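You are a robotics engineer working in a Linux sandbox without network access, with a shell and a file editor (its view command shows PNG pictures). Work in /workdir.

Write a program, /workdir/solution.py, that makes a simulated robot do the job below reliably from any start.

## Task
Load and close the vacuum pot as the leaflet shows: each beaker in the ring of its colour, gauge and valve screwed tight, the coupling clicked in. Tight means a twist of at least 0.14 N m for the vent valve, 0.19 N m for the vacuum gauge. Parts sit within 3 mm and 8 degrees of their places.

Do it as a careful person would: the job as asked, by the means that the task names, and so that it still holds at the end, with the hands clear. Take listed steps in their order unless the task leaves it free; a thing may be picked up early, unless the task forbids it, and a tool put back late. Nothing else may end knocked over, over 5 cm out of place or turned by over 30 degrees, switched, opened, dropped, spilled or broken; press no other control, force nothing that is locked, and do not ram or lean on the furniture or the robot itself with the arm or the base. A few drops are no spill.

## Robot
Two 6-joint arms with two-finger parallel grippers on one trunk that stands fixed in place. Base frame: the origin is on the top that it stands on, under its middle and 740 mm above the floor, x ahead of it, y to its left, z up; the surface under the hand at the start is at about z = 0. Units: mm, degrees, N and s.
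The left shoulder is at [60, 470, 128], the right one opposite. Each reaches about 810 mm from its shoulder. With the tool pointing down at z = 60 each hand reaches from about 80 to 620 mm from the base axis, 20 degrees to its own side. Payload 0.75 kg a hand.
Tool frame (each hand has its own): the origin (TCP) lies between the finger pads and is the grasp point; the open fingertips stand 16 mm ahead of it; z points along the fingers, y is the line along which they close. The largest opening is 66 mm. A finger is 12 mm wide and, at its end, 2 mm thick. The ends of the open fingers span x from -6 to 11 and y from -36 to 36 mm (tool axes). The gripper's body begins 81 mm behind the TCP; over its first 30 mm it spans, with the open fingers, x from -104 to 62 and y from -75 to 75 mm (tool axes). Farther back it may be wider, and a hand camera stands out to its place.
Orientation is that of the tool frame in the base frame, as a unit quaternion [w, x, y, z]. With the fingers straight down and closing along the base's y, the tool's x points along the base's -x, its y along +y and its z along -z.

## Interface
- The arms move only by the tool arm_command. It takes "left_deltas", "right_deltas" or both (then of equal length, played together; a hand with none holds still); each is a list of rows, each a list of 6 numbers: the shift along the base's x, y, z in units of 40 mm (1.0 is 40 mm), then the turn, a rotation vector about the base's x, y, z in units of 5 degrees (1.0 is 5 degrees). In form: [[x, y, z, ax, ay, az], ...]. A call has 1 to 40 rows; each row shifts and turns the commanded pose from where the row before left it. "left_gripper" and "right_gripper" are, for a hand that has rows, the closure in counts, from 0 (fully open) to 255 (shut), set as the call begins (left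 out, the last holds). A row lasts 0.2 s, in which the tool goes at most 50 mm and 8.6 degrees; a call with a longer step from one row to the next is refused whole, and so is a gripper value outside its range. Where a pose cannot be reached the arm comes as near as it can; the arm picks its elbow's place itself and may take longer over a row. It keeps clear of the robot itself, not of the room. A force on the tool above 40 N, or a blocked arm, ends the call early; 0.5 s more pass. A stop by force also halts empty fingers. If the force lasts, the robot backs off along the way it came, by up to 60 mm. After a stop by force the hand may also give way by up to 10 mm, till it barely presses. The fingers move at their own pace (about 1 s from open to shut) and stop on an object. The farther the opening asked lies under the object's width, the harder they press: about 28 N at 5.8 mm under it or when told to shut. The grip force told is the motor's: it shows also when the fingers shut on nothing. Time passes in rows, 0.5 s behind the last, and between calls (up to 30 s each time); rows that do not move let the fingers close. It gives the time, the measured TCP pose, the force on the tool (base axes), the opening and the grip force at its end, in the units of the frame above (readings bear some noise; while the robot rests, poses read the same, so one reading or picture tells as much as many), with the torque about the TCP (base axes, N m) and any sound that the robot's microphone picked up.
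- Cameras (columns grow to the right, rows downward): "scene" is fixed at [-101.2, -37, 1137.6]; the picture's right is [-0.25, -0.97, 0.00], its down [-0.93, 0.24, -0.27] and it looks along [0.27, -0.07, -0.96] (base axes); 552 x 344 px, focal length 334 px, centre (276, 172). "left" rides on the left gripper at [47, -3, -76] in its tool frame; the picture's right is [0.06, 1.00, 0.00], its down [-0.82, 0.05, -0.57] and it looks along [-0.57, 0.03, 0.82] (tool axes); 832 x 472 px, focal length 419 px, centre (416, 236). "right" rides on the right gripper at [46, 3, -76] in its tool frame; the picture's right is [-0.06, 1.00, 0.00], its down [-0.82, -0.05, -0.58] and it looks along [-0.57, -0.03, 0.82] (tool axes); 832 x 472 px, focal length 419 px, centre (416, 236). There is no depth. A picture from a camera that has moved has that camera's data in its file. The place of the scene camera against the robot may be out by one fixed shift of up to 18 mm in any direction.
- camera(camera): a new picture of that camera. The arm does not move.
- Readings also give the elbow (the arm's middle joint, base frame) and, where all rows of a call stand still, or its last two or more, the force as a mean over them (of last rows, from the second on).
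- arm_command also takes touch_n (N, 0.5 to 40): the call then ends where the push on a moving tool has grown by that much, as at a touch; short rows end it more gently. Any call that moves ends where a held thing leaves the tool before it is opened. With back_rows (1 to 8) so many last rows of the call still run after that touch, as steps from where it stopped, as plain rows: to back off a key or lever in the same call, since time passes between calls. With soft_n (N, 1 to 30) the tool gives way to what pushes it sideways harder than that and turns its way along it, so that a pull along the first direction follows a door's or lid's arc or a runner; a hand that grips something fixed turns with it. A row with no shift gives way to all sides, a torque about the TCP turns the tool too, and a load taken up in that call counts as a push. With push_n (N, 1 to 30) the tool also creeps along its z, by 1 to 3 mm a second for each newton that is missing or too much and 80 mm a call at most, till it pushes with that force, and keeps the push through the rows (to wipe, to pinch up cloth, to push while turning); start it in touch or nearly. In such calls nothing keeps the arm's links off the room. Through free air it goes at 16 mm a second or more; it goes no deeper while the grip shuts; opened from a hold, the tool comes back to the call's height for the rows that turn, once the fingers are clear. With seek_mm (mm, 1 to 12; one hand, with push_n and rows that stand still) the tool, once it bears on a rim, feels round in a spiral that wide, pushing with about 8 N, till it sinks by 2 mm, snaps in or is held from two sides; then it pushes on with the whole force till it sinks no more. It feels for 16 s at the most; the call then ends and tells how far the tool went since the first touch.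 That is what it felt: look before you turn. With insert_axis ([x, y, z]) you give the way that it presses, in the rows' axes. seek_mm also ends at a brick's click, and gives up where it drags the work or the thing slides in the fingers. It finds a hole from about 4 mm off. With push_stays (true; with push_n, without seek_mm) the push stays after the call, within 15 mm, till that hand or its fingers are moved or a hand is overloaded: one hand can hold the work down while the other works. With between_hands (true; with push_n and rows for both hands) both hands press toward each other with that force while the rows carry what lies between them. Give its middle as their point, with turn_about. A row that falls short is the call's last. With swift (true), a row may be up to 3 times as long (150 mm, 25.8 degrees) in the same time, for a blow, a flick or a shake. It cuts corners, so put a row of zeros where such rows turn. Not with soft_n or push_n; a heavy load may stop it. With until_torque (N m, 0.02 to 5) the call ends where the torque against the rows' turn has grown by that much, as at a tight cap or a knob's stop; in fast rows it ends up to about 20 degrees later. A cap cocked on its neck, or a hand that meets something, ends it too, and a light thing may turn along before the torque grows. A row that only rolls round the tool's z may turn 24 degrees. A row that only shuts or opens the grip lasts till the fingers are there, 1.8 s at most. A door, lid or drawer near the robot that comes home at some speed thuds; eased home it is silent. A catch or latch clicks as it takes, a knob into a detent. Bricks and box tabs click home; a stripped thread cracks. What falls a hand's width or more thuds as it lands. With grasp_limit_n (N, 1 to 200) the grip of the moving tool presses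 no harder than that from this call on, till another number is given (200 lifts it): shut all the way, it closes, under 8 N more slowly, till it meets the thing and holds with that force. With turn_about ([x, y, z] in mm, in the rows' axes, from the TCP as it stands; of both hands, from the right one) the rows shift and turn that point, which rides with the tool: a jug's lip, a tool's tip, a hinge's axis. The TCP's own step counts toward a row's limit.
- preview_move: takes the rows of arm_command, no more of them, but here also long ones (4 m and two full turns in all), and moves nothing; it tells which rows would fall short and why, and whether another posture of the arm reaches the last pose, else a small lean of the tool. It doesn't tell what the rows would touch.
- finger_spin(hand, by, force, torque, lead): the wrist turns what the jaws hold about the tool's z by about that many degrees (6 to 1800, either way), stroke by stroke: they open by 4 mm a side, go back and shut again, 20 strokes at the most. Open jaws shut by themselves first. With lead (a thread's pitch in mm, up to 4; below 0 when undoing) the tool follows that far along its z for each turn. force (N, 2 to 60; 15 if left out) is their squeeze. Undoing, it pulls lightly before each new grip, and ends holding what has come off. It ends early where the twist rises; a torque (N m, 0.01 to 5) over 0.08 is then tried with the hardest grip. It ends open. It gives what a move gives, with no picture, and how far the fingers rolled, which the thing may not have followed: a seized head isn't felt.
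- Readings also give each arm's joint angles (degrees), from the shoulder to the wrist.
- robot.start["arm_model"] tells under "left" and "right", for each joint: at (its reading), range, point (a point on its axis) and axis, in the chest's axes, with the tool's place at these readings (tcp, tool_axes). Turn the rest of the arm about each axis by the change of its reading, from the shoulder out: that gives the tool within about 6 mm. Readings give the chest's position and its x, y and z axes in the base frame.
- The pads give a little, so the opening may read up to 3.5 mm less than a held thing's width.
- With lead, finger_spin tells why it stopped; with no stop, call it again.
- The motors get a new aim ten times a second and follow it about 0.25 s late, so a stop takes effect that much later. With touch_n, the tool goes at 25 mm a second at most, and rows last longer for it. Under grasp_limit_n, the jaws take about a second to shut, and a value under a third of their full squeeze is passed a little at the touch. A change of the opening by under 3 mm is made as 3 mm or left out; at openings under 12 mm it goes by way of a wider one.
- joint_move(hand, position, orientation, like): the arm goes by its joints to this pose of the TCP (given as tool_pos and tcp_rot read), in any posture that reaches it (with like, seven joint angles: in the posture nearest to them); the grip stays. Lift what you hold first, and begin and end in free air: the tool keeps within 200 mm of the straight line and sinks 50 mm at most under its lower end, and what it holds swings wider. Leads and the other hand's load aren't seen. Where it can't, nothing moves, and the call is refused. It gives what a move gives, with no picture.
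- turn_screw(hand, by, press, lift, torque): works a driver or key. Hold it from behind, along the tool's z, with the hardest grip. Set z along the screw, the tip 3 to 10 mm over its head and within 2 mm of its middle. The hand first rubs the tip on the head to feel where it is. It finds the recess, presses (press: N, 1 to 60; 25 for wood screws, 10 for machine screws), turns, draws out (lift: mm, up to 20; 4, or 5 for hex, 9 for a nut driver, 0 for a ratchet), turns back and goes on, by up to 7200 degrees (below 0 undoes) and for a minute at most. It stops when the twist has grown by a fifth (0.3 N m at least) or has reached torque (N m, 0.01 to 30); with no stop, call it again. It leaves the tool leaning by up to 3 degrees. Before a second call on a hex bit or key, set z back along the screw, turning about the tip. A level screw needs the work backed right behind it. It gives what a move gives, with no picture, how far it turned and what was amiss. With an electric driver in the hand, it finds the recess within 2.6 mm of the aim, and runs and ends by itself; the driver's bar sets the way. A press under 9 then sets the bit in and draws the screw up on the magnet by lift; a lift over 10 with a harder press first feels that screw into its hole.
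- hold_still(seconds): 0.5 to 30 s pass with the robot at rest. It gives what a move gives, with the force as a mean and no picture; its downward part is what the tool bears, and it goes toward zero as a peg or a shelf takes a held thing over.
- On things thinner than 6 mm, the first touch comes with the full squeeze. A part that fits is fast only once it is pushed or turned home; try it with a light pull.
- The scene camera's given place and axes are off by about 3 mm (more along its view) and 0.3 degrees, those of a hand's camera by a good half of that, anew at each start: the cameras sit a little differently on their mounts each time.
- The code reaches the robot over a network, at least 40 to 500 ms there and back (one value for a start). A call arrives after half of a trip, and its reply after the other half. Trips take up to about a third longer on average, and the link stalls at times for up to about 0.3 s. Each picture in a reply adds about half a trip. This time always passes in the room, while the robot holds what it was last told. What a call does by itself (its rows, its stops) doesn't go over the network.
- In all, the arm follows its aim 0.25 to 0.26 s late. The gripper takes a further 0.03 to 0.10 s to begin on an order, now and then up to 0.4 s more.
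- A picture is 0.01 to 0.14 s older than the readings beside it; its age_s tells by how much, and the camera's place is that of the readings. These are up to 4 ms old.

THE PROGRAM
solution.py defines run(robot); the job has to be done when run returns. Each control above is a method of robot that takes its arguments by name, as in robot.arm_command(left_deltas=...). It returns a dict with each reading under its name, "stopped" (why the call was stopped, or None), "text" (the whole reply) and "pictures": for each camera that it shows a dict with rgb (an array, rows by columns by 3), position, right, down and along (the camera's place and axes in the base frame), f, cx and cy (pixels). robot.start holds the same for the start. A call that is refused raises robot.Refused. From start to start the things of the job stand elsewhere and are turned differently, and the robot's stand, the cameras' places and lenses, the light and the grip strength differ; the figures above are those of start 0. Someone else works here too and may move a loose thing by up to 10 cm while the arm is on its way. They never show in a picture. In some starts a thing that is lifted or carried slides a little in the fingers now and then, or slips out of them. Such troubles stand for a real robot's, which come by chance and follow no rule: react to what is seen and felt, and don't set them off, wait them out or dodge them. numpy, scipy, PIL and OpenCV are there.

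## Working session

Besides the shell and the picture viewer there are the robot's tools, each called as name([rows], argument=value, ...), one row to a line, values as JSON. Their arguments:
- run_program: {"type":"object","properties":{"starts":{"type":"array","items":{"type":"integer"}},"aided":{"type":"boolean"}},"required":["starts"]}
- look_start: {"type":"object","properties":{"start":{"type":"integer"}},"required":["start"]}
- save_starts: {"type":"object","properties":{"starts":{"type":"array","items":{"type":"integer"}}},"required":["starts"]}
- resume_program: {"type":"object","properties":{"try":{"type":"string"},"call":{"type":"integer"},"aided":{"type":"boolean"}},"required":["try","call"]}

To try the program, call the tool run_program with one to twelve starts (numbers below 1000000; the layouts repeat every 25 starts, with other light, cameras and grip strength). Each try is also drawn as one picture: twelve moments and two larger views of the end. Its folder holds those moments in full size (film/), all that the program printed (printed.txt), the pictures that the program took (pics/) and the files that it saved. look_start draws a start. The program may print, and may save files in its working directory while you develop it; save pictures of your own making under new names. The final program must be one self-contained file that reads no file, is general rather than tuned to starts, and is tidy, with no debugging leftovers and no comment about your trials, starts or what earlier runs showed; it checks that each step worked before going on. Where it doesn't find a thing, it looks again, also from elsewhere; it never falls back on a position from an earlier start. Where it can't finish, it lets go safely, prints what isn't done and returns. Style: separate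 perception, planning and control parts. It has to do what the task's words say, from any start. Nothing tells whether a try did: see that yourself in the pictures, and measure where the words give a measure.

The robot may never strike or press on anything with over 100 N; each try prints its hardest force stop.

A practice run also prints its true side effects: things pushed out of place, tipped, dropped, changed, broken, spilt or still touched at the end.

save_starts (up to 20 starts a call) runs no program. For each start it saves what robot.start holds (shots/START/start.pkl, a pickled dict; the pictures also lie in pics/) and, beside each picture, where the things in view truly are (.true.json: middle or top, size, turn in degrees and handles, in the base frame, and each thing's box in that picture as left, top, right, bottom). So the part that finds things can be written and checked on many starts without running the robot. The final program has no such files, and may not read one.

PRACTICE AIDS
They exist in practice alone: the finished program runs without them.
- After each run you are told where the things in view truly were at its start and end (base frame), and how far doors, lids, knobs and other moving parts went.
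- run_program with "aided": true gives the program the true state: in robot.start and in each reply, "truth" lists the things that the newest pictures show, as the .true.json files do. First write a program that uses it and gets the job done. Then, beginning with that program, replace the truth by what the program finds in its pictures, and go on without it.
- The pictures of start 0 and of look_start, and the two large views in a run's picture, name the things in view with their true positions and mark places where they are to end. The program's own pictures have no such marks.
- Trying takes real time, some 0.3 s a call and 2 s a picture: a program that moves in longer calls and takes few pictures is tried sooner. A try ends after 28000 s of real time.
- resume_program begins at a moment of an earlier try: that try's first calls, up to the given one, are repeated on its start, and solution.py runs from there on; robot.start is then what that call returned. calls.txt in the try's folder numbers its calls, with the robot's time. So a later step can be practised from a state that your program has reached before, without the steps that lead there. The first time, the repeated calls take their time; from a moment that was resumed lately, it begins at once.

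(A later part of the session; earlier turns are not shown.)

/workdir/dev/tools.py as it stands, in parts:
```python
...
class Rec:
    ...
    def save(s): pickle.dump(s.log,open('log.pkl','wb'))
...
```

```bash
cd /workdir; cat dev/tools.py; cat dev/e13.py; cat dev/e12.py; cat dev/ba.py; cat dev/vis.py; cat dev/mos.py; cat dev/pp.sh
```

```text
import pickle
np.set_printoptions(suppress=True,linewidth=220,precision=2)
class Rec:
    def __init__(s,robot):
        s.r=robot; s.log=[('start',{},robot.start)]; s.start=robot.start; s.Refused=robot.Refused; s.clock=0
    def __getattr__(s,n):
        def f(**k):
            rep=getattr(s.r,n)(**k); s.log.append((n,k,rep)); s.clock=rep.get('clock',s.clock); return rep
        return f
    def note(s,**k): s.log.append(('note',k,{}))
    def save(s): pickle.dump(s.log,open('log.pkl','wb'))
CAL12={'right':[.25,.23,-.47,-1.02,-1.04,-.78,-5.08,1.74,-.79,-.06,-.21,1.08,1.61,-.75,.07,-.15,-.03],'left':[-.55,-.1,-.06,1.94,1.97,1.33,6.34,2.51,.84,.03,.13,1.02,.62,-.48,-.13,-.02,-.02]}
def arm12(robot,side):
    c=Calibration(side,np.eye(4)); c.errors=np.array(CAL12[side]); return Arm(robot,c)
def P_(x,y,z,h,p=0): return tool_pose([x,y,z],h,p)
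def truth(robot,*names):
    for t in robot.camera(camera='scene')['truth']:
        if any(n in t['name'] for n in names) and 'leaflet' not in t['name'] and 'board' not in t['name']: print('  TRUE',t['name'],t['centre'],t['yaw'],t['tilt'],t['foot_top_z'])
def extra(A): return [l for l in A.report.split('\n') if not l.startswith(('left','right','chest','clock'))] or ''
def show(A,T=None,tag=''):
    print(A.side[0],tag,A.tool[:3,3].round(1),'e',(-pose_error(A.tool,T)).round(1) if T is not None else '','q5 %.1f'%A.joints[5],'lag',(A.aim-A.joints-A._lag(A.joints)[0]).round(2),'f',A.force,A.twist,'w',A.opening,A.squeeze,A.robot.clock,extra(A))
def rebase(A,dz=0):
    T=shifted(forward(A.side,A.joints)[0],[0,0,dz]); x,y,z,w=Rotation.from_matrix(T[:3,:3]).as_quat()
    rep=A.robot.joint_move(hand=A.side,position=T[:3,3].tolist(),orientation=[w,x,y,z]); A._read(rep); A.aim=solve_joints(A.side,T); A.drive=np.zeros(6); show(A,None,'rebase')
def run(robot):
    robot=Rec(robot); L=arm12(robot,'left'); R=arm12(robot,'right')
    def both(n): robot.note(target=n); robot.camera(camera='left'); robot.camera(camera='right')
    try:
        rep=robot.arm_command(right_deltas=[[0]*6]*2,push_n=4,seek_mm=3); R._read(rep); print(rep['stopped']); show(R); truth(robot,'valve','lid'); both('valve')
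        rep=robot.arm_command(right_deltas=[[0,0,0,0,0,-2]]*3,until_torque=.02); R._read(rep); print(rep['stopped']); show(R)
        R._send([R.aim]*2,38); truth(robot,'valve','lid'); both('valve'); rebase(R,12); tot=30
        for k in range(6):
            T=P_(182,39,147.5-1.25*k,76+150); R.move(T); R.settle(T,(.6,2.5,1,8)); show(R,T,'back'); R.grip(0,11,3); R.move(shifted(R.tool,[0,0,-3]),free=False); show(R,T,'press')
            q=R.joints[5]; st=R.roll(300,sink=1.25,until_torque=.08); tot+=R.joints[5]-q; show(R,T,'roll %d'%tot); truth(robot,'valve','lid')
            if st: break
            R.grip(36)
        R.grip(0,FIRM,2); R.move(shifted(R.tool,[0,0,-3]),free=False); show(R,T,'press')
        for i in range(20):
            R.roll(.7); show(R,None,'tight')
            if R.twist>.4: break
        truth(robot,'valve','lid'); R.grip(40); R.move(at_height(T,200)); both('valve')
    finally: robot.save()
def run(robot):
    robot=Rec(robot); L=arm12(robot,'left'); R=arm12(robot,'right')
    def both(n): robot.note(target=n); robot.camera(camera='left'); robot.camera(camera='right')
    try:
        R._send([R.aim]*2,58); rebase(R,15)
        T=P_(180,-21,139,75); R.move(T); R.settle(T,(.7,2.5,1,8)); R.grip(0,FIRM,3); R.move(shifted(R.tool,[0,0,-3]),free=False); show(R,T)
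        for i in range(14):
            R.roll(.7); show(R,None,'tight')
            if R.twist>.4: break
        truth(robot,'gauge','lid'); R.grip(60); R.move(P_(180,-21,200,75)); truth(robot,'gauge','lid')
        R.grip(44); R.move(P_(35,-191,200,95)); T=P_(35,-191,75,95); R.move(T); R.settle(T,(.8,3,1,5)); robot.note(target='valve0'); robot.camera(camera='right'); T=at_height(T,53); R.move(T,10); R.settle(T,(.5,1.5,.7,5)); show(R,T)
        R.grip(0,FIRM,3); show(R,T); robot.camera(camera='right'); R.move(at_height(T,75),6); show(R,at_height(T,75)); R.move(at_height(T,200)); truth(robot,'valve'); robot.camera(camera='right')
        L.move(P_(170,220,130,-87,45)); tip=(0,0,38)
        T=P_(182.1,39,200,76+150); R.move(T); T=at_height(T,158); R.move(T); R.settle(T,(.5,2,.8,5),tip); show(R,T); truth(robot,'valve','lid'); both('valve')
        for z in (153,149,145):
            T=at_height(T,z); R.move(T,free=False); show(R,T,'  d')
        truth(robot,'valve','lid'); both('valve')
    finally: robot.save()
from vis import *
MASK={s:np.load(f'/workdir/dev/mask_{s}.npy')>0 for s in ('left','right')}
def C_(x,y,z,r,n=None):
    n=n or int(max(16,min(160,r*2.2)))
    a=np.linspace(0,2*np.pi,n,endpoint=False)
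    return np.c_[x+r*np.cos(a),y+r*np.sin(a),np.full(n,z)],np.c_[-np.sin(a),np.cos(a),0*a]
def L_(a,b,st=4):
    a=np.array(a,float);b=np.array(b,float);n=max(3,int(np.linalg.norm(b-a)/st)); t=(np.arange(n)+.5)/n
    return a+t[:,None]*(b-a),np.tile((b-a)/np.linalg.norm(b-a),(n,1))
def rect(x,y,z,hx,hy,st=5):
    c=[(x-hx,y-hy,z),(x+hx,y-hy,z),(x+hx,y+hy,z),(x-hx,y+hy,z)]
    r=[L_(c[i],c[(i+1)%4],st) for i in range(4)]
    return np.vstack([a for a,b in r]),np.vstack([b for a,b in r])
def hidden(X,C,solids):
    # solids: (x,y,rin,rout,z0,z1)
    h=np.zeros(len(X),bool); D=C-X
    for x,y,ri,ro,z0,z1 in solids:
        t0=np.maximum((z0+.3-X[:,2])/D[:,2],0); t1=(z1-.3-X[:,2])/D[:,2]
        P=X[:,:2]-[x,y]; d=D[:,:2]
        tm=np.clip(-(P*d).sum(1)/((d*d).sum(1)+1e-9),t0,np.maximum(t0,t1))
        r=lambda t:np.linalg.norm(P+t[:,None]*d,axis=1)
        h|=(t1>t0)&(r(tm)<ro-.2)&(np.maximum(r(t0),r(t1))>ri+.2)
    return h
def prep(s):
    im=np.sqrt(s['rgb'].astype(np.float32)+8)
    im=cv2.GaussianBlur(im,(0,0),0.7)
    s['gx']=cv2.Sobel(im,cv2.CV_32F,1,0,ksize=3)/8; s['gy']=cv2.Sobel(im,cv2.CV_32F,0,1,ksize=3)/8
def samp(im,u): 
    sh=u.shape[:-1]; u=u.reshape(-1,2).astype(np.float32); n=len(u); m=-(-n//1000)*1000
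    U=np.zeros((m,2),np.float32);U[:n]=u
    r=cv2.remap(im,U.reshape(-1,1000,2),None,cv2.INTER_LINEAR)
    return r.reshape(m,-1)[:n].reshape(sh+(-1,))
def vispts(s,X,T,C,Rc):
    u,d=proj(X,C,Rc); u2,_=proj(X+0.05*T,C,Rc); t=u2-u; t/=np.linalg.norm(t,axis=1)[:,None]+1e-12
    ok=(d>20)&(u[:,0]>3)&(u[:,0]<828)&(u[:,1]>3)&(u[:,1]<468)
    ii=np.where(ok)[0]; ok[ii]=~MASK[s['side']][u[ii,1].astype(int),u[ii,0].astype(int)]
    return u,np.c_[t[:,1],-t[:,0]],ok
def resp(s,u,n):
    gx=samp(s['gx'],u); gy=samp(s['gy'],u)
    a=np.linalg.norm(gx*n[...,:1]+gy*n[...,1:],axis=-1); b=np.linalg.norm(gx*n[...,1:]-gy*n[...,:1],axis=-1)
    return a,b
def coarse(s,X,T,C,Rc,W=48,st=2):
    u,n,ok=vispts(s,X,T,C,Rc); 
    gx,gy=s['gx'],s['gy']; maps=[]
    for k in range(12):
        a=k*np.pi/12; A=np.linalg.norm(gx*np.cos(a)+gy*np.sin(a),axis=2); B=np.linalg.norm(gx*np.sin(a)-gy*np.cos(a),axis=2)
        m=np.clip(A-2*B,0,0.5); m[MASK[s['side']]]=0; maps.append(cv2.GaussianBlur(cv2.dilate(m,np.ones((3,3))),(0,0),1.5))
    maps=np.array(maps); best=(-1,)
    g=np.arange(-W,W+1,st)
    for a in g:
      Rs=[Rc@rv([np.degrees(a/418.7),np.degrees(b/418.7),0]) for b in g]
      for R in Rs:
        v,_=proj(X[ok],C,R); v=np.round(v).astype(int); k=np.round(np.arctan2(n[ok,1],n[ok,0])/np.pi*12).astype(int)%12
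        i=(v[:,0]>=0)&(v[:,0]<832)&(v[:,1]>=0)&(v[:,1]<472)
        sc=maps[k[i],v[i,1],v[i,0]].sum()
        if sc>best[0]: best=(sc,R)
    return best[1]
def measure(s,X,T,C,Rc,W):
    u,n,ok=vispts(s,X,T,C,Rc); u=u[ok];n=n[ok]
    t=np.arange(-W,W+.01,.5); a,b=resp(s,u[:,None]+t[None,:,None]*n[:,None],n[:,None])
    g=a*(a>1.5*b); pk=np.zeros_like(g); pk[:,1:-1]=np.minimum(g[:,1:-1],0.6)*((a[:,1:-1]>=a[:,2:])&(a[:,1:-1]>a[:,:-2]))
    k=np.clip(np.argmax(pk*np.exp(-.5*(t/(W*.6))**2),1),1,len(t)-2); i=np.arange(len(u))
    y0,y1,y2=a[i,k-1],a[i,k],a[i,k+1]; off=t[k]+.25*(y0-y2)/np.minimum(y0-2*y1+y2,-1e-6)
    good=pk[i,k]>0.08; idx=np.where(ok)[0][good]
    return idx,(u+off[:,None]*n)[good],n[good],np.minimum(pk[i,k][good]/.3,1)
def fitpose(s,X,T,C,Rc,sol,Ws=(12,9,6,4,3,2.5),C0=None,R0=None,sp=8,sr=3):
    C0=C if C0 is None else C0; R0=Rc if R0 is None else R0
    for W in Ws:
        v=~hidden(X,C,sol); Xv=X[v]; idx,m,n,w=measure(s,Xv,T[v],C,Rc,W); P=Xv[idx]
        for it in range(4):
            r=((proj(P,C,Rc)[0]-m)*n).sum(1); J=[]
            for k in range(6):
                e=np.eye(6)[k]*.01; J.append((((proj(P,C+e[:3],rv(e[3:])@Rc)[0]-m)*n).sum(1)-r)/.01)
            J=np.array(J).T; sg=W/5; ww=w/(1+(r/sg)**2)/sg**2/4
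            Pr=np.diag([1/sp**2]*3+[1/sr**2]*3); x=np.r_[C-C0,lg(Rc@R0.T)]
            H=J.T@(J*ww[:,None])+Pr; d=-np.linalg.solve(H,J.T@(ww*r)+Pr@x)
            C=C+d[:3]; Rc=rv(d[3:])@Rc
    return C,Rc,H,(np.mean(np.abs(r)<0.7),len(r),np.median(np.abs(r)))
def stack(cs): return np.vstack([c[0] for c in cs]),np.vstack([c[1] for c in cs])
def profile(S,x,y,rs,zs,sol=(),dmax=400):
    acc=np.zeros((len(zs),len(rs))); cnt=np.zeros_like(acc)+1e-9
    a=np.linspace(0,2*np.pi,48,endpoint=False)
    Z,Rr,A=np.meshgrid(zs,rs,a,indexing='ij'); X=np.c_[x+(Rr*np.cos(A)).ravel(),y+(Rr*np.sin(A)).ravel(),Z.ravel()]; T=np.c_[-np.sin(A).ravel(),np.cos(A).ravel(),0*A.ravel()]
    for s in S:
        if np.linalg.norm(s['Ct']-[x,y,np.mean(zs)])>dmax: continue
        u,n,ok=vispts(s,X,T,s['Ct'],s['Rt'])
        if not ok.any(): continue
        ok&=~hidden(X,s['Ct'],sol); v=np.zeros(len(X))
        if not ok.any(): continue
        p,q=resp(s,u[ok],n[ok]); v[ok]=np.sqrt(np.clip(p-q,0,1))
        acc+=v.reshape(Z.shape).sum(2); cnt+=ok.reshape(Z.shape).sum(2)
    return acc/(cnt+20)
def showprof(m,rs,zs,px=8,title=''):
    k=px*(rs[1]-rs[0]); im=cv2.resize(((m/m.max())**2*255).astype(np.uint8)[::-1],None,fx=k,fy=k,interpolation=cv2.INTER_LINEAR); im=cv2.applyColorMap(im,cv2.COLORMAP_INFERNO)
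    for r in np.arange(np.ceil(rs[0]/5)*5,rs[-1],5): cv2.putText(im,'%d'%r,(int((r-rs[0])*px),im.shape[0]-2),0,.35,(255,255,255))
    for z in np.arange(np.ceil(zs[0]/5)*5,zs[-1],5): cv2.putText(im,'%d'%z,(0,int((zs[-1]-z)*px)+4),0,.35,(255,255,255))
    mx=cv2.dilate(m,np.ones((7,7))); pk=sorted([(round(m[i,j],2),round(float(rs[j]),2),round(float(zs[i]),2)) for i,j in zip(*np.where((m==mx)&(m>.45*m.max())))],reverse=True)[:12]
    print(title,[tuple(float(x) for x in p) for p in pk])
    return im
def tile(ims,f='/workdir/pics/v.png'):
    h=max(i.shape[0] for i in ims); cv2.imwrite(f,np.hstack([np.pad(i,((0,h-i.shape[0]),(0,6),(0,0))) for i in ims]))
from scipy.optimize import least_squares
def gtau(side,q,load=0):
    p,R,F=fk(side,q,True); o=[f[0] for f in F]
    ms=[(1,.79,o[1]+.75*(o[2]-o[1])),(2,.74,o[2]+.63*(o[3]-o[2])),(5,.8,o[3]+R@[15,0,85]),(5,load,p)]
    return np.array([sum(np.cross((c-F[j][0])/1000,[0,0,-9.81*m])@F[j][1] for k,m,c in ms if k>=j) for j in range(6)])
def nomMount(S,side):
    ss=[s for s in S if s['side']==side]
    return np.mean([s['R'].T@(s['C']-s['p']) for s in ss],0),orth(np.mean([s['R'].T@s['Rc'] for s in ss],0))
def setq(S):
    for side in('left','right'):
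        if not any(s['side']==side for s in S): continue
        t,M=nomMount(S,side)
        for s in S:
            if s['side']==side:
                s['mt'],s['mR']=t,M; R=s['Rc']@M.T; s['q']=ik(side,s['C']-R@t,R); s['tau']=gtau(side,s['q'])
def model(x,s):
    q=s['q']+x[:6]+x[12:18]*s['tau']+x[18:24]*np.tanh(s['tau']/.05)
    p,R=fk(s['side'],q)
    if len(x)>24:
        o=np.array([60,-470*SG[s['side']],0]); B=rv([x[27],x[28],0]); p=o+B@(p-o)+x[24:27]; R=B@R
    return p+R@(s['mt']+x[6:9]),R@rv(x[9:12])@s['mR']
def fitkin(ss,sig):
    sig=np.array(sig,float)
    Ls=[np.linalg.cholesky(np.linalg.inv(np.linalg.inv(s['H'])*4+np.diag([.3**2]*3+[.05**2]*3))).T for s in ss]
    def res(x,raw=False):
        out=[]
        for s,L in zip(ss,Ls):
            C,R=model(x*sig,s); e=np.r_[C-s['Ct'],lg(R@s['Rt'].T)]
            if raw: out.append(e); continue
            e=L@e; n=np.linalg.norm(e); out.append(e*np.sqrt(9*np.log1p(n*n/9))/(n+1e-9))
        return np.array(out) if raw else np.r_[np.concatenate(out),x]
    r=least_squares(res,np.zeros(len(sig)))
    return r.x*sig,res(r.x,True),r.cost,np.sqrt(np.diag(np.linalg.inv(r.jac.T@r.jac)))*sig
def ortho(S,x,y,z,hx,hy,px=4,dmax=330,med=True):
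    # image: up = +x, right = -y
    a=np.arange(hx,-hx,-1/px)-.5/px; b=np.arange(hy,-hy,-1/px)-.5/px; A,B=np.meshgrid(a,b,indexing='ij'); X=np.c_[x+A.ravel(),y+B.ravel(),np.full(A.size,z)]
    acc=[]
    for s in S:
        if np.linalg.norm(s['Ct']-[x,y,z])>dmax: continue
        u,_,ok=vispts(s,X,np.tile([1.,0,0],(len(X),1)),s['Ct'],s['Rt'])
        if ok.mean()<.2: continue
        v=samp(s['rgb'],u).astype(np.float32); v[~ok]=np.nan; acc.append(v)
    im=np.nan_to_num(np.nanmean(acc,0)).reshape(A.shape+(3,)); im=np.clip(im*255/np.percentile(im,99.5),0,255).astype(np.uint8)[:,:,::-1].copy()
    for t in np.arange(-(hy//10)*10,hy,10): cv2.line(im,(int((hy-t)*px),0),(int((hy-t)*px),6),(0,255,0)); cv2.putText(im,'%d'%t,(int((hy-t)*px)-8,16),0,.33,(0,255,255))
    for t in np.arange(-(hx//10)*10,hx,10): cv2.line(im,(0,int((hx-t)*px)),(6,int((hx-t)*px)),(0,255,0)); cv2.putText(im,'%d'%t,(8,int((hx-t)*px)+3),0,.33,(0,255,255))
    return im
def load12():
    S=shots('/workdir/runs/005_start12/log.pkl'); setq(S)
    for s,(C,R,H) in zip(S,pickle.load(open('/workdir/dev/poses12.pkl','rb'))): s['Ct'],s['Rt'],s['H']=C,R,H; prep(s)
    return S
import sys; sys.path.insert(0,'/workdir/dev')
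from base import *
import cv2
def shots(f):
    log=pickle.load(open(f,'rb')); out=[]; last=log[0][2]; tgt=None; qs={}
    for n,k,rep in log:
        if n=='note' and 'target' in k: tgt=k['target']
        if 'left_tool_pos' in rep: prev=last; last=rep
        if n=='camera' and k['camera']!='scene':
            s=k['camera']; p=rep['pictures'][s]
            out.append(dict(side=s,rgb=p['rgb'],C=np.array(p['position']),Rc=orth(np.array([p['right'],p['down'],p['along']]).T),f=p['f'],rep=last,prev=prev,tgt=tgt,truth=rep.get('truth'),p=np.array(last[s+'_tool_pos']),R=q2R(last[s+'_tcp_rot'])))
    return out
def orth(M): u,_,v=np.linalg.svd(M); return u@v
def proj(X,C,Rc,f=418.7,cx=415.5,cy=235.5):
    Y=(X-C)@Rc; return np.c_[cx+f*Y[:,0]/Y[:,2],cy+f*Y[:,1]/Y[:,2]],Y[:,2]
def circ(x,y,z,r,n=90):
    a=np.linspace(0,2*np.pi,n,endpoint=False); return np.c_[x+r*np.cos(a),y+r*np.sin(a),np.full(n,z)]
def draw(im,X,C,Rc,col=(0,255,0),sc=1):
    u,d=proj(X,C,Rc)
    for (a,b),z in zip((u+0.5)*sc-0.5,d):
        if z>10 and abs(a)<5000 and abs(b)<5000: cv2.circle(im,(int(a*16),int(b*16)),12,col,-1,cv2.LINE_AA,4)
def mosaic(ims,cols,f='/workdir/pics/v.png',sc=1,rot=True):
    ims=[cv2.resize(i[::-1,::-1] if rot else i,None,fx=sc,fy=sc,interpolation=cv2.INTER_AREA) for i in ims]
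    while len(ims)%cols: ims.append(np.zeros_like(ims[0]))
    cv2.imwrite(f,np.vstack([np.hstack(ims[i:i+cols]) for i in range(0,len(ims),cols)])[:,:,::-1])
import sys,pickle,numpy as np
from PIL import Image, ImageDraw
def load(f):
    if f.endswith('.pkl'):
        d=pickle.load(open(f,'rb')); p=d['rep']['pictures'] if 'rep' in d else {'x':d}
        return list(p.values())[0]['rgb']
    return np.array(Image.open(f).convert('RGB'))
if __name__=='__main__':
    out,cols,sc=sys.argv[1],int(sys.argv[2]),float(sys.argv[3])
    ims=[]
    for f in sys.argv[4:]:
        im=Image.fromarray(load(f))
        if im.size==(832,472): im=im.rotate(180)
        im=im.resize((int(832*sc),int(472*sc)),Image.LANCZOS)
        ImageDraw.Draw(im).text((3,3),f.split('/')[-1],fill=(255,255,0))
        ims.append(np.array(im))
    while len(ims)%cols: ims.append(np.zeros_like(ims[0]))
    Image.fromarray(np.vstack([np.hstack(ims[i:i+cols]) for i in range(0,len(ims),cols)])).save(out)
#!/bin/bash
sed 's/  */ /g; s/\[ /[/g; s/ \]/]/g' ${1:-$(ls -d /workdir/runs/* | tail -1)}/printed.txt
```

```bash
cd /workdir; ls runs/019_start12 runs/019_start12/pics | head -60; dev/pp.sh runs/019_start12 | head -40; tail -30 runs/019_start12/calls.txt | cut -c1-250
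```

```text
runs/019_start12:
calls.txt
film
film.png
log.pkl
pics
printed.txt
solution.py

runs/019_start12/pics:
440_scene.json
440_scene.png
441_left.json
441_left.png
442_right.json
442_right.png
445_scene.json
445_scene.png
446_left.json
446_left.png
447_right.json
447_right.png
453_scene.json
453_scene.png
461_scene.json
461_scene.png
468_scene.json
468_scene.png
478_scene.json
478_scene.png
488_scene.json
488_scene.png
496_scene.json
496_scene.png
520_scene.json
520_scene.png
524_left.json
524_left.png
525_right.json
525_right.png
None
r [182. 39.2 144.2] e q5 -150.1 lag [0.11 2.21 -4.88 -0.51 4.88 0.67] f [-3.8 -16.7 8.6] -0.02 w 23.3 33.1 540.2 ['the right tool went since the first touch: [-0.7, -0.3, -5.0]']
 TRUE acrylic lid [180.0, -21.0, 90.0] -92.0 0 [68.0, 112.0]
stopped in row 3 (right hand): the torque grew by the amount asked; the commanded pose is now the measured one
r [183.7 41.2 144.1] e q5 -144.4 lag [0.25 2.04 -4.64 -0.53 5.31 -5.02] f [-1. -2.3 -1.5] -0.02 w 23.3 33.6 542.5 ['stopped in row 3 (right hand): the torque grew by the amount asked; the commanded pose is now the measured one']
 TRUE acrylic lid [180.0, -21.0, 90.0] -92.0 0 [68.0, 112.0]
 TRUE vent valve [246.0, 49.0, 11.0] -165.0 71 [-12.0, 34.0]
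r rebase [182.4 39.1 148.8] e q5 -144.7 lag [-0.02 1.24 -0.45 -0.04 0.3 0.05] f [-5.5 -19. -6.1] -0.01 w 38.2 0.1 545.8 
r back [182.5 38.7 148.9] e [0.5 -0.3 1.4 0.4 -0. 0.1] q5 -149.6 lag [0.2 1.4 -0.88 -0.27 0.74 -0.02] f [-4.8 -20.1 -6.3] -0.02 w 38.2 0.1 547.0 
r press [182.9 38.9 142.6] e [0.9 -0.1 -4.9 0.3 -0.1 0.1] q5 -149.6 lag [0. -0.17 -0.03 0.09 0.25 0.01] f [1.8 11. 2.6] 0.01 w 0.0 0.0 550.0 
r roll 329 [182.7 38.5 143.8] e [0.7 -0.5 -3.7 0.3 -0.1 60.8] q5 149.6 lag [0.02 -0.11 0.32 0.02 -0.21 0.8] f [-0.9 -1.9 -1.9] 0.0 w 0.0 0.0 553.5 
 TRUE acrylic lid [180.0, -21.0, 90.0] -92.0 0 [68.0, 112.0]
 TRUE vent valve [246.0, 49.0, 11.0] -165.0 71 [-12.0, 34.0]
r back [182. 38.9 146.7] e [-0. -0.1 0.4 -0.1 -0.1 0.3] q5 -149.7 lag [0.05 1. 0.4 0. 0.07 -0.08] f [-0.5 -5.3 -0.9] -0.02 w 36.0 0.1 568.9 
r press [182.3 39.5 143.5] e [0.3 0.5 -2.8 0.1 -0.1 0.3] q5 -149.7 lag [0.01 -0.03 0.45 0.01 -0.08 -0.02] f [2.1 9.6 2.9] 0.0 w 3.1 0.0 571.2 
r roll 628 [182.3 38.8 139.1] e [0.3 -0.2 -7.2 -0.2 -0.1 61.2] q5 149.4 lag [0.02 0.01 -0.23 0.05 0.37 0.94] f [2.5 10.3 2.2] 0.03 w 0.0 26.0 575.1 
 TRUE acrylic lid [180.0, -21.0, 90.0] -92.0 0 [68.0, 112.0]
 TRUE vent valve [246.0, 49.0, 11.0] -165.0 71 [-12.0, 34.0]
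r back [182. 39.2 146.1] e [0. 0.2 1.1 0.1 -0.2 -0.] q5 -149.4 lag [-0.02 0.1 -0.35 0.22 0.22 -0.24] f [0.7 4.8 1.5] -0.02 w 36.0 0.1 589.6 
r press [182.4 38.8 141.9] e [0.4 -0.2 -3.1 -0. -0.2 0.4] q5 -149.8 lag [0.01 0. 0.17 0.09 -0.16 0.4] f [3.7 15.3 5.7] -0.01 w 2.0 0.1 591.8 
r roll 927 [182.3 38.7 138.3] e [0.3 -0.3 -6.7 -0.1 -0.2 60.9] q5 149.7 lag [0.03 0.04 -0.35 0.04 0.32 0.9] f [1.1 3.8 -1.2] 0.02 w 0.0 26.1 595.8 
 TRUE acrylic lid [180.0, -21.0, 90.0] -92.0 0 [68.0, 112.0]
 TRUE vent valve [246.0, 49.0, 11.0] -165.0 71 [-12.0, 34.0]
r back [182. 39.1 141.7] e [0. 0.1 -2. -0.2 -0.1 0.1] q5 -149.5 lag [-0.02 1.07 -0.53 0.43 0.31 0.34] f [2.5 9.7 6.2] 0.05 w 36.0 0.1 613.5 
r press [182. 37.6 137.] e [-0. -1.4 -6.8 -0.6 -0.1 0.1] q5 -149.5 lag [-0.01 0.05 0.16 0.12 -0.25 0.] f [3.2 12.8 3.7] 0.0 w 0.2 0.0 615.9 
r roll 1226 [181.8 38. 133.5] e [-0.2 -1. -10.2 -0.4 0.3 61.1] q5 149.5 lag [0.02 0.07 -0.29 -0.06 0.3 1.04] f [1.3 7.5 1.6] 0.04 w 0.2 0.1 619.9 
 TRUE acrylic lid [180.0, -21.0, 90.0] -92.0 0 [68.0, 112.0]
 TRUE vent valve [246.0, 49.0, 11.0] -165.0 71 [-12.0, 34.0]
r back [181.7 39. 141.6] e [-0.3 -0. -0.9 0.2 -0.3 -0.5] q5 -148.8 lag [-0.11 -0.4 0.1 0.47 0.14 0.1] f [5.1 15.7 3.4] 0.03 w 36.0 0.0 638.0 
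r press [181.9 37.4 135.2] e [-0.1 -1.6 -7.3 -0.2 -0.4 -0.5] q5 -148.8 lag [-0. 0.06 -0.19 0.17 0.06 0.] f [4.9 13.9 4.] -0.01 w 2.6 0.0 640.4 
r roll 1525 [181.8 36.4 132.4] e [-0.2 -2.6 -10.1 -0.6 -0.1 60.5] q5 150.2 lag [0.01 0.11 -0.57 0.17 0.18 0.95] f [0.3 3.8 -0.8] 0.02 w 0.0 25.7 644.4 
 TRUE acrylic lid [180.0, -21.0, 90.0] -92.0 0 [68.0, 112.0]
 TRUE vent valve [246.0, 49.0, 11.0] -165.0 71 [-12.0, 34.0]
r back [181.9 38.5 141.1] e [-0.1 -0.5 -0.2 -0.1 -0.1 0.2] q5 -149.6 lag [-0.11 0.94 -0.73 0.2 0.26 -0.01] f [-5. -16.6 -5.6] -0.04 w 36.0 0.1 660.3 
r press [182.4 37.9 138.8] e [0.4 -1.1 -2.5 -0.3 -0.2 0.4] q5 -149.8 lag [0. 0. 0.5 0.15 -0.41 0.18] f [3.2 14.5 5.] 0.0 w 8.2 0.0 662.6 
r roll 1825 [181.9 37.9 134.9] e [-0.1 -1.1 -6.3 -0.2 0.1 61.] q5 149.5 lag [0.02 0.02 -0.03 -0.04 0.11 0.87] f [2.3 12.2 3.7] -0.02 w 0.3 0.0 666.1 
 TRUE acrylic lid [180.0, -21.0, 90.0] -92.0 0 [68.0, 112.0]
 TRUE vent valve [246.0, 49.0, 11.0] -165.0 71 [-12.0, 34.0]
r press [181.4 37. 129.6] e [-0.6 -2. -11.6 0.1 -0.1 61.2] q5 149.3 lag [-0. 0.52 -0.35 -0.01 0.38 0.29] f [4.2 16.3 7.2] -0.03 w 0.0 24.2 670.1 
r tight [181.3 36.9 129.5] e q5 149.8 lag [-0.07 0.58 -0.46 0.15 0.46 0.55] f [5.4 17.7 9.1] 0.06 w 0.0 22.8 671.0 
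443 666.4 s camera
444 667.9 s arm_command
445 669.0 s arm_command
446 670.1 s arm_command
447 671.0 s arm_command
448 672.0 s arm_command
449 672.9 s arm_command
450 673.9 s arm_command
451 674.8 s arm_command
452 675.8 s arm_command
453 676.7 s arm_command
454 677.6 s arm_command
455 678.6 s arm_command
456 679.5 s arm_command
457 680.5 s arm_command
458 681.5 s arm_command
459 682.4 s arm_command
460 683.3 s arm_command
461 684.3 s arm_command
462 685.2 s arm_command
463 686.2 s arm_command
464 687.2 s arm_command
465 688.1 s arm_command
466 689.0 s arm_command
467 689.3 s camera
468 690.4 s arm_command
469 699.2 s arm_command
470 704.2 s arm_command
471 704.4 s camera
472 704.8 s camera
```

```bash
cd /workdir; python dev/mos.py pics/v.png 2 1 runs/019_start12/pics/441_left.png runs/019_start12/pics/442_right.png runs/019_start12/pics/446_left.png runs/019_start12/pics/447_right.png; ls runs/018_start12/pics | tail -20
```

```text
416_right.json
416_right.png
422_right.json
422_right.png
425_scene.json
425_scene.png
426_right.json
426_right.png
430_scene.json
430_scene.png
431_left.json
431_left.png
432_right.json
432_right.png
436_scene.json
436_scene.png
437_left.json
437_left.png
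438_right.json
438_right.png
```

View /workdir/pics/v.png

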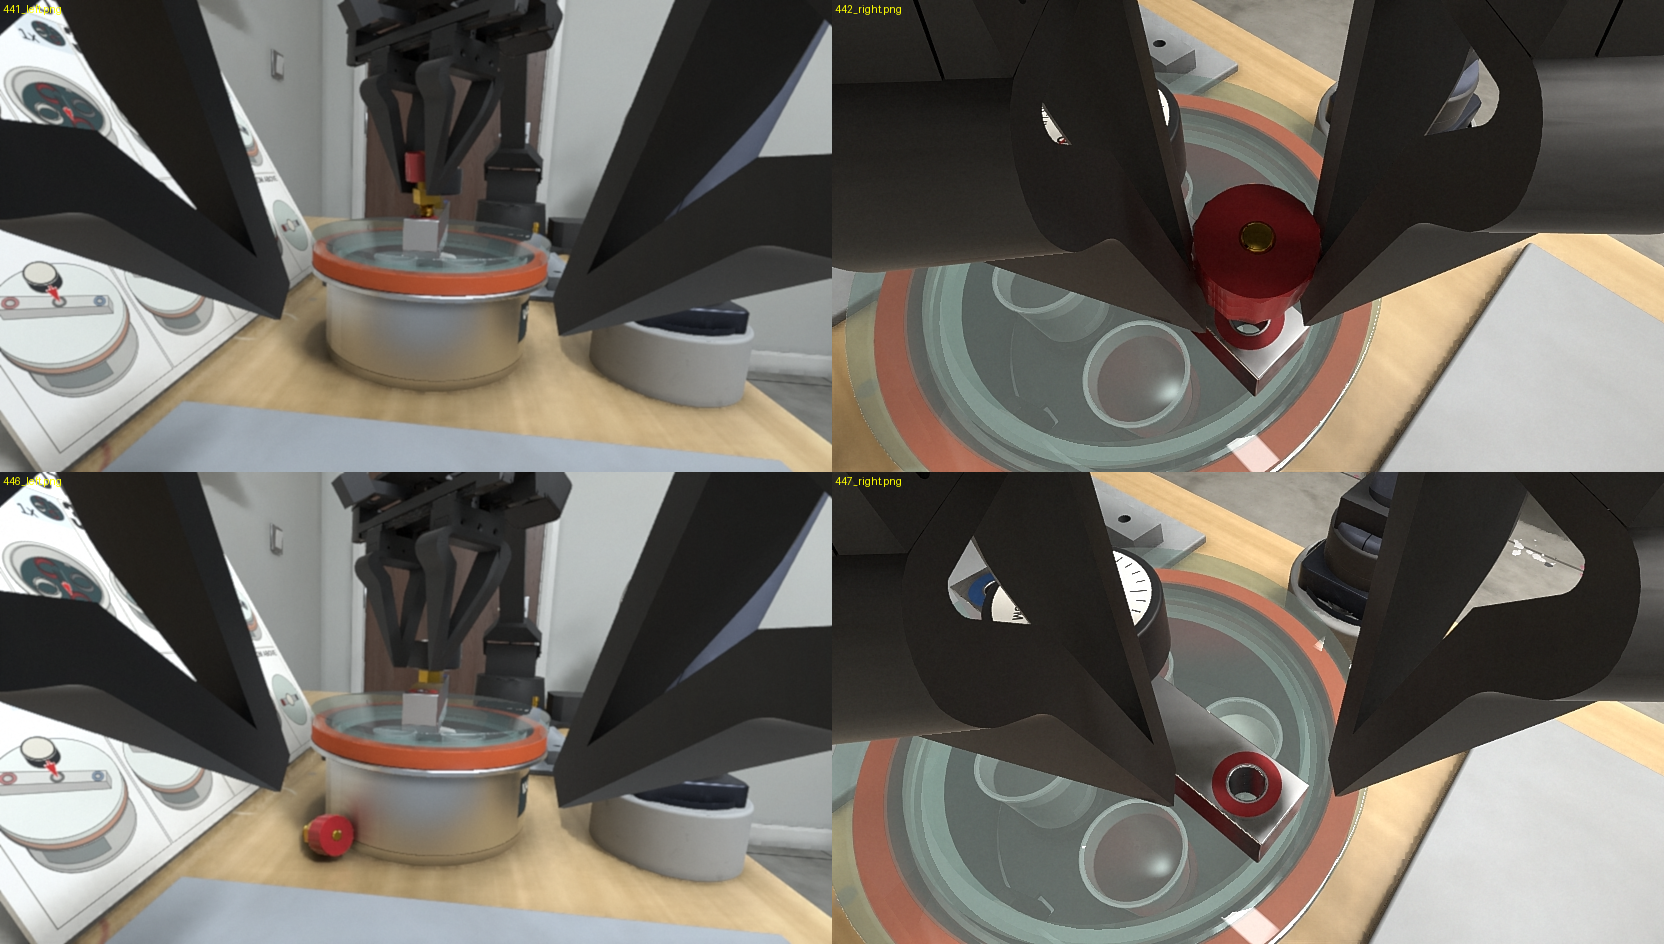

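```bash
cd /workdir; python - <<'E'
from PIL import Image
import numpy as np
def crop(f,box,s): 
    im=Image.open(f).convert('RGB').rotate(180).crop(box); return np.array(im.resize((im.width*s,im.height*s),Image.LANCZOS))
a=[crop('runs/018_start12/pics/431_left.png',(350,100,500,280),3),crop('runs/018_start12/pics/437_left.png',(350,100,500,280),3),crop('runs/019_start12/pics/441_left.png',(350,100,500,280),3)]
b=[crop('runs/018_start12/pics/432_right.png',(350,190,500,370),3),crop('runs/018_start12/pics/438_right.png',(350,190,500,370),3),crop('runs/019_start12/pics/442_right.png',(350,190,500,370),3)]
Image.fromarray(np.vstack([np.hstack(a),np.hstack(b)])).save('pics/v.png')
E
dev/pp.sh runs/018_start12 | tail -22; tail -42 runs/018_start12/calls.txt
```

```text
r tight [179.9 -21.8 137.2] e q5 -0.4 lag [-0.02 0.9 0.62 -0.02 -0.56 0.63] f [2.6 9.2 13.] 0.09 w 44.5 33.2 484.0 
r tight [179.9 -21.8 137.3] e q5 -0.4 lag [-0.01 0.91 0.63 -0.04 -0.57 1.28] f [0.3 -1.8 5.4] 0.36 w 44.5 32.7 484.9 
r tight [179.9 -21.8 137.2] e q5 -0.1 lag [-0.01 0.9 0.62 -0.04 -0.56 1.69] f [0.5 0.6 6.3] 0.4 w 44.5 33.1 485.9 
r tight [179.9 -21.8 137.2] e q5 0.7 lag [-0.01 0.9 0.62 -0.03 -0.56 1.61] f [1.5 -0.2 5.8] 0.39 w 44.5 32.3 486.9 
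r tight [179.9 -21.7 137.2] e q5 1.2 lag [-0.02 0.92 0.59 -0.03 -0.51 1.84] f [0.4 -1.4 6.1] 0.4 w 44.5 32.8 487.8 
r tight [180. -21.7 137.2] e q5 2.3 lag [-0.02 0.92 0.59 -0.01 -0.5 1.37] f [0.3 -0.5 6.] 0.42 w 44.5 33.2 488.8 
 TRUE acrylic lid [180.0, -21.0, 90.0] -92.0 0 [68.0, 112.0]
 TRUE vacuum gauge [180.0, -21.0, 123.0] 46.0 0 [102.0, 144.0]
 TRUE acrylic lid [180.0, -21.0, 90.0] -92.0 0 [68.0, 112.0]
 TRUE vacuum gauge [180.0, -21.0, 123.0] 46.0 0 [102.0, 144.0]
r [35.1 -191.5 52.4] e [0.1 -0.5 -0.6 0.2 -0.1 -0.] q5 -0.2 lag [-0.09 -0.64 0.18 0.33 -0.14 0.15] f [-0.1 4.7 -4.4] 0.06 w 44.5 0.2 503.3 
r [34.8 -191.5 52.4] e [-0.2 -0.5 -0.6 0.2 -0. -0.2] q5 -0.2 lag [0.02 0.01 0. -0.13 -0.01 -0.02] f [0.4 2.8 0.3] -0.02 w 24.5 32.6 504.7 
r [35.7 -192.3 74.4] e [0.7 -1.3 -0.6 -0.3 -0.2 0.] q5 -0.4 lag [-0.06 -0.74 -0.54 0.14 0.09 -0.16] f [-1.3 0. -8.4] 0.0 w 24.5 33.1 507.0 
 TRUE vent valve [35.0, -191.0, 183.0] -90.0 1 [162.0, 204.0]
r [182.3 38.8 157.] e [0.2 -0.2 -1. 0.1 0. 0.1] q5 -149.6 lag [0.13 -0.89 0.04 0.21 0.16 0.27] f [7. 24.5 4.1] 0.05 w 24.5 32.6 519.2 
 TRUE acrylic lid [180.0, -21.0, 90.0] -92.0 0 [68.0, 112.0]
 TRUE vent valve [181.0, 38.0, 140.0] 40.0 1 [119.0, 161.0]
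r d [182.9 39. 152.5] e [0.8 -0. -0.5 0.1 -0.2 0.1] q5 -149.6 lag [0.16 0.65 0.01 0.1 0.24 0.41] f [2.6 10.8 5.3] 0.04 w 24.5 33.5 521.4 
r d [182.5 38.5 149.8] e [0.4 -0.5 0.8 -0. -0.1 -0.5] q5 -149.0 lag [0.21 0.75 0.24 0.46 -0.07 -0.] f [2. 2.4 4.2] 0.02 w 24.5 33.1 522.3 
r d [182.9 39.4 149.4] e [0.8 0.4 4.4 0.6 -0.3 -0.] q5 -149.4 lag [0.21 1.4 0.47 0.63 -0.06 -0.23] f [5.1 15.5 15.8] 0.0 w 24.3 33.1 523.3 
 TRUE acrylic lid [180.0, -21.0, 90.0] -92.0 0 [68.0, 112.0]
 TRUE vent valve [181.0, 38.0, 133.0] 39.0 1 [111.0, 154.0]
347 471.6 s arm_command
348 472.5 s joint_move
349 479.3 s arm_command
350 480.2 s arm_command
351 482.1 s arm_command
352 483.1 s arm_command
353 484.0 s arm_command
354 484.9 s arm_command
355 485.9 s arm_command
356 486.9 s arm_command
357 487.8 s arm_command
358 488.8 s arm_command
359 489.0 s camera
360 490.6 s arm_command
361 492.0 s arm_command
362 492.2 s camera
363 493.8 s arm_command
364 496.5 s arm_command
365 498.5 s arm_command
366 498.8 s camera
367 500.5 s arm_command
368 501.4 s arm_command
369 502.4 s arm_command
370 503.3 s arm_command
371 504.7 s arm_command
372 504.9 s camera
373 507.0 s arm_command
374 509.1 s arm_command
375 509.3 s camera
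376 509.7 s camera
377 511.3 s arm_command
378 517.9 s arm_command
379 519.2 s arm_command
380 519.5 s camera
381 519.8 s camera
382 520.4 s camera
383 521.4 s arm_command
384 522.3 s arm_command
385 523.3 s arm_command
386 523.5 s camera
387 523.9 s camera
388 524.2 s camera
```

View /workdir/pics/v.png

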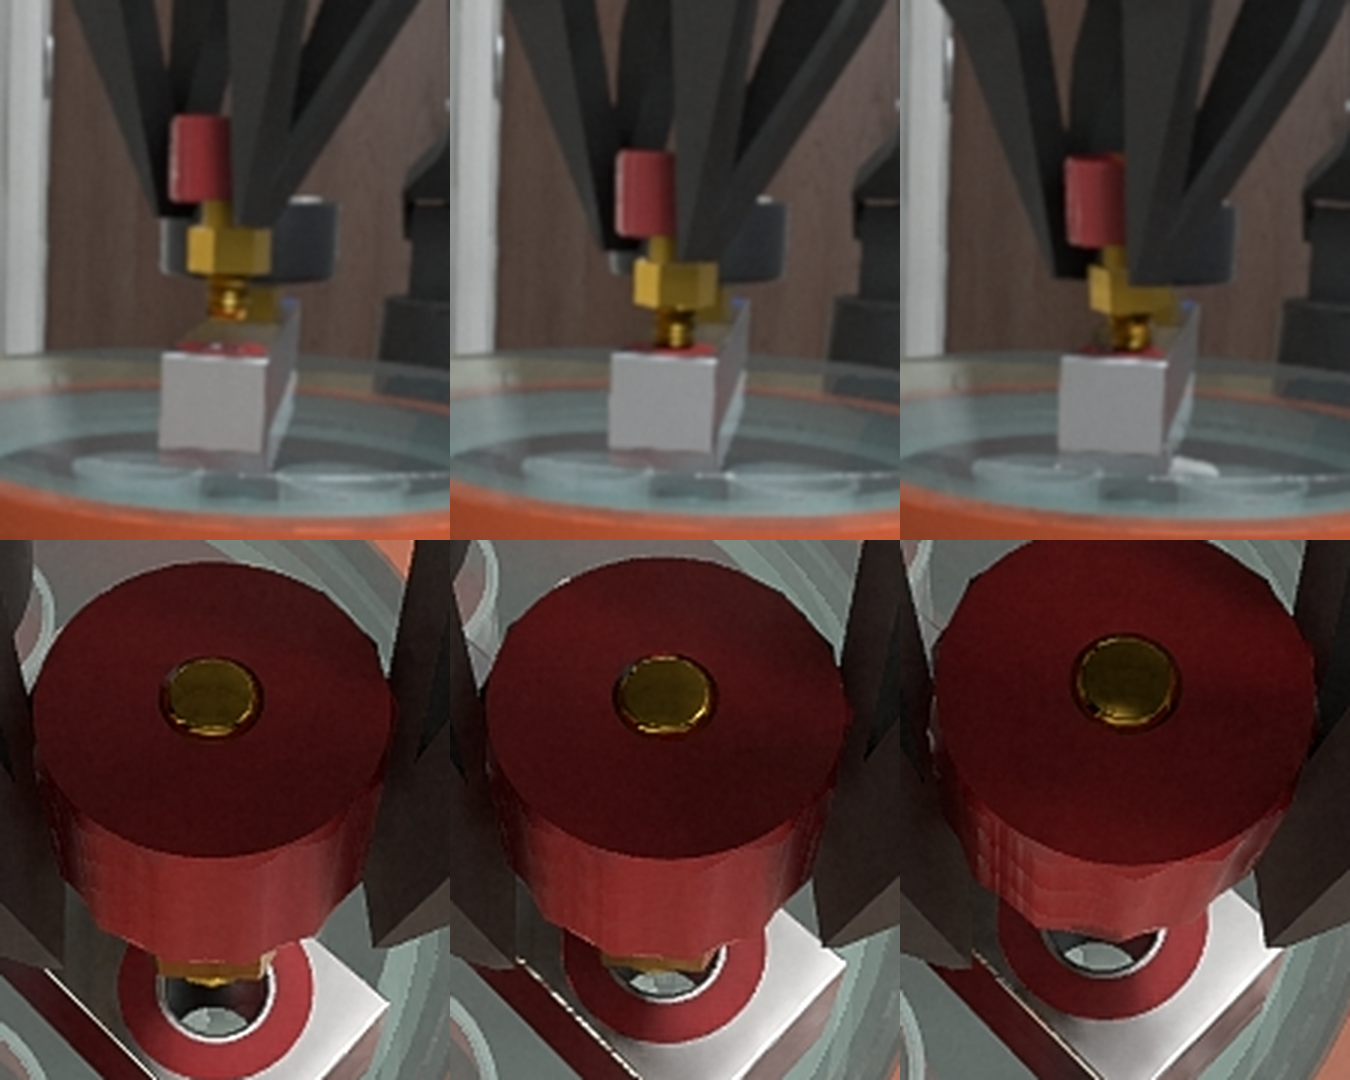

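```bash
cd /workdir; python dev/mos.py pics/v.png 2 1 runs/018_start12/pics/416_right.png runs/018_start12/pics/422_right.png runs/018_start12/pics/426_right.png $(ls runs/013_start12/pics/*_right.png | head -1); cat shots/12/pics/*scene.true.json | head -c 5000
```

```text
{"time_s": 0.0, "things": [{"name": "vacuum pot", "centre": [180.0, -20.0, 37.0], "size": [186.0, 186.0, 74.0], "yaw": -90.0, "tilt": 0, "foot_top_z": [0.0, 74.0], "box": [248, 150, 321, 221]}, {"name": "beaker carrier", "centre": [72.0, 187.0, 37.0], "size": [151.0, 151.0, 58.0], "yaw": -90.0, "tilt": 0, "foot_top_z": [8.0, 66.0], "box": [198, 231, 258, 292]}, {"name": "red resin beaker", "centre": [236.0, -311.0, 34.0], "size": [36.0, 38.0, 52.0], "yaw": -90.0, "tilt": 0, "foot_top_z": [8.0, 60.0], "box": [363, 117, 380, 137]}, {"name": "red resin beaker", "centre": [236.0, -239.0, 34.0], "size": [36.0, 38.0, 52.0], "yaw": -90.0, "tilt": 0, "foot_top_z": [8.0, 60.0], "box": [341, 127, 356, 147]}, {"name": "grey resin beaker", "centre": [164.0, -239.0, 34.0], "size": [36.0, 38.0, 52.0], "yaw": -90.0, "tilt": 0, "foot_top_z": [8.0, 60.0], "box": [353, 149, 370, 169]}, {"name": "white resin beaker", "centre": [164.0, -311.0, 34.0], "size": [36.0, 38.0, 52.0], "yaw": -90.0, "tilt": 0, "foot_top_z": [8.0, 60.0], "box": [376, 139, 394, 159]}, {"name": "sealing ring", "centre": [200.0, -275.0, 14.0], "size": [184.0, 184.0, 12.0], "yaw": -90.0, "tilt": 0, "foot_top_z": [8.0, 20.0], "box": [331, 116, 399, 179]}, {"name": "acrylic lid", "centre": [210.0, 305.0, 30.0], "size": [186.0, 186.0, 44.0], "yaw": -90.0, "tilt": 0, "foot_top_z": [8.0, 52.0], "box": [125, 195, 200, 268]}, {"name": "vacuum gauge", "centre": [35.0, -265.0, 36.0], "size": [46.0, 46.0, 42.0], "yaw": -90.0, "tilt": 0, "foot_top_z": [15.0, 57.0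], "box": [386, 186, 405, 206]}, {"name": "vent valve", "centre": [35.0, -190.0, 36.0], "size": [26.0, 26.0, 42.0], "yaw": -90.0, "tilt": 0, "foot_top_z": [15.0, 57.0], "box": [364, 202, 376, 214]}, {"name": "hose coupling", "centre": [35.0, -340.0, 37.0], "size": [18.0, 18.0, 52.0], "yaw": -90.0, "tilt": 0, "foot_top_z": [11.0, 63.0], "box": [415, 181, 424, 190]}, {"name": "beaker board", "centre": [150.0, -275.0, 13.0], "size": [260.0, 320.0, 25.0], "yaw": -90.0, "tilt": 0, "foot_top_z": [0.0, 25.0], "box": [305, 99, 443, 235]}, {"name": "vacuum lid board", "centre": [150.0, 255.0, 4.0], "size": [300.0, 320.0, 8.0], "yaw": -90.0, "tilt": 0, "foot_top_z": [0.0, 8.0], "box": [116, 169, 271, 330]}]}
```

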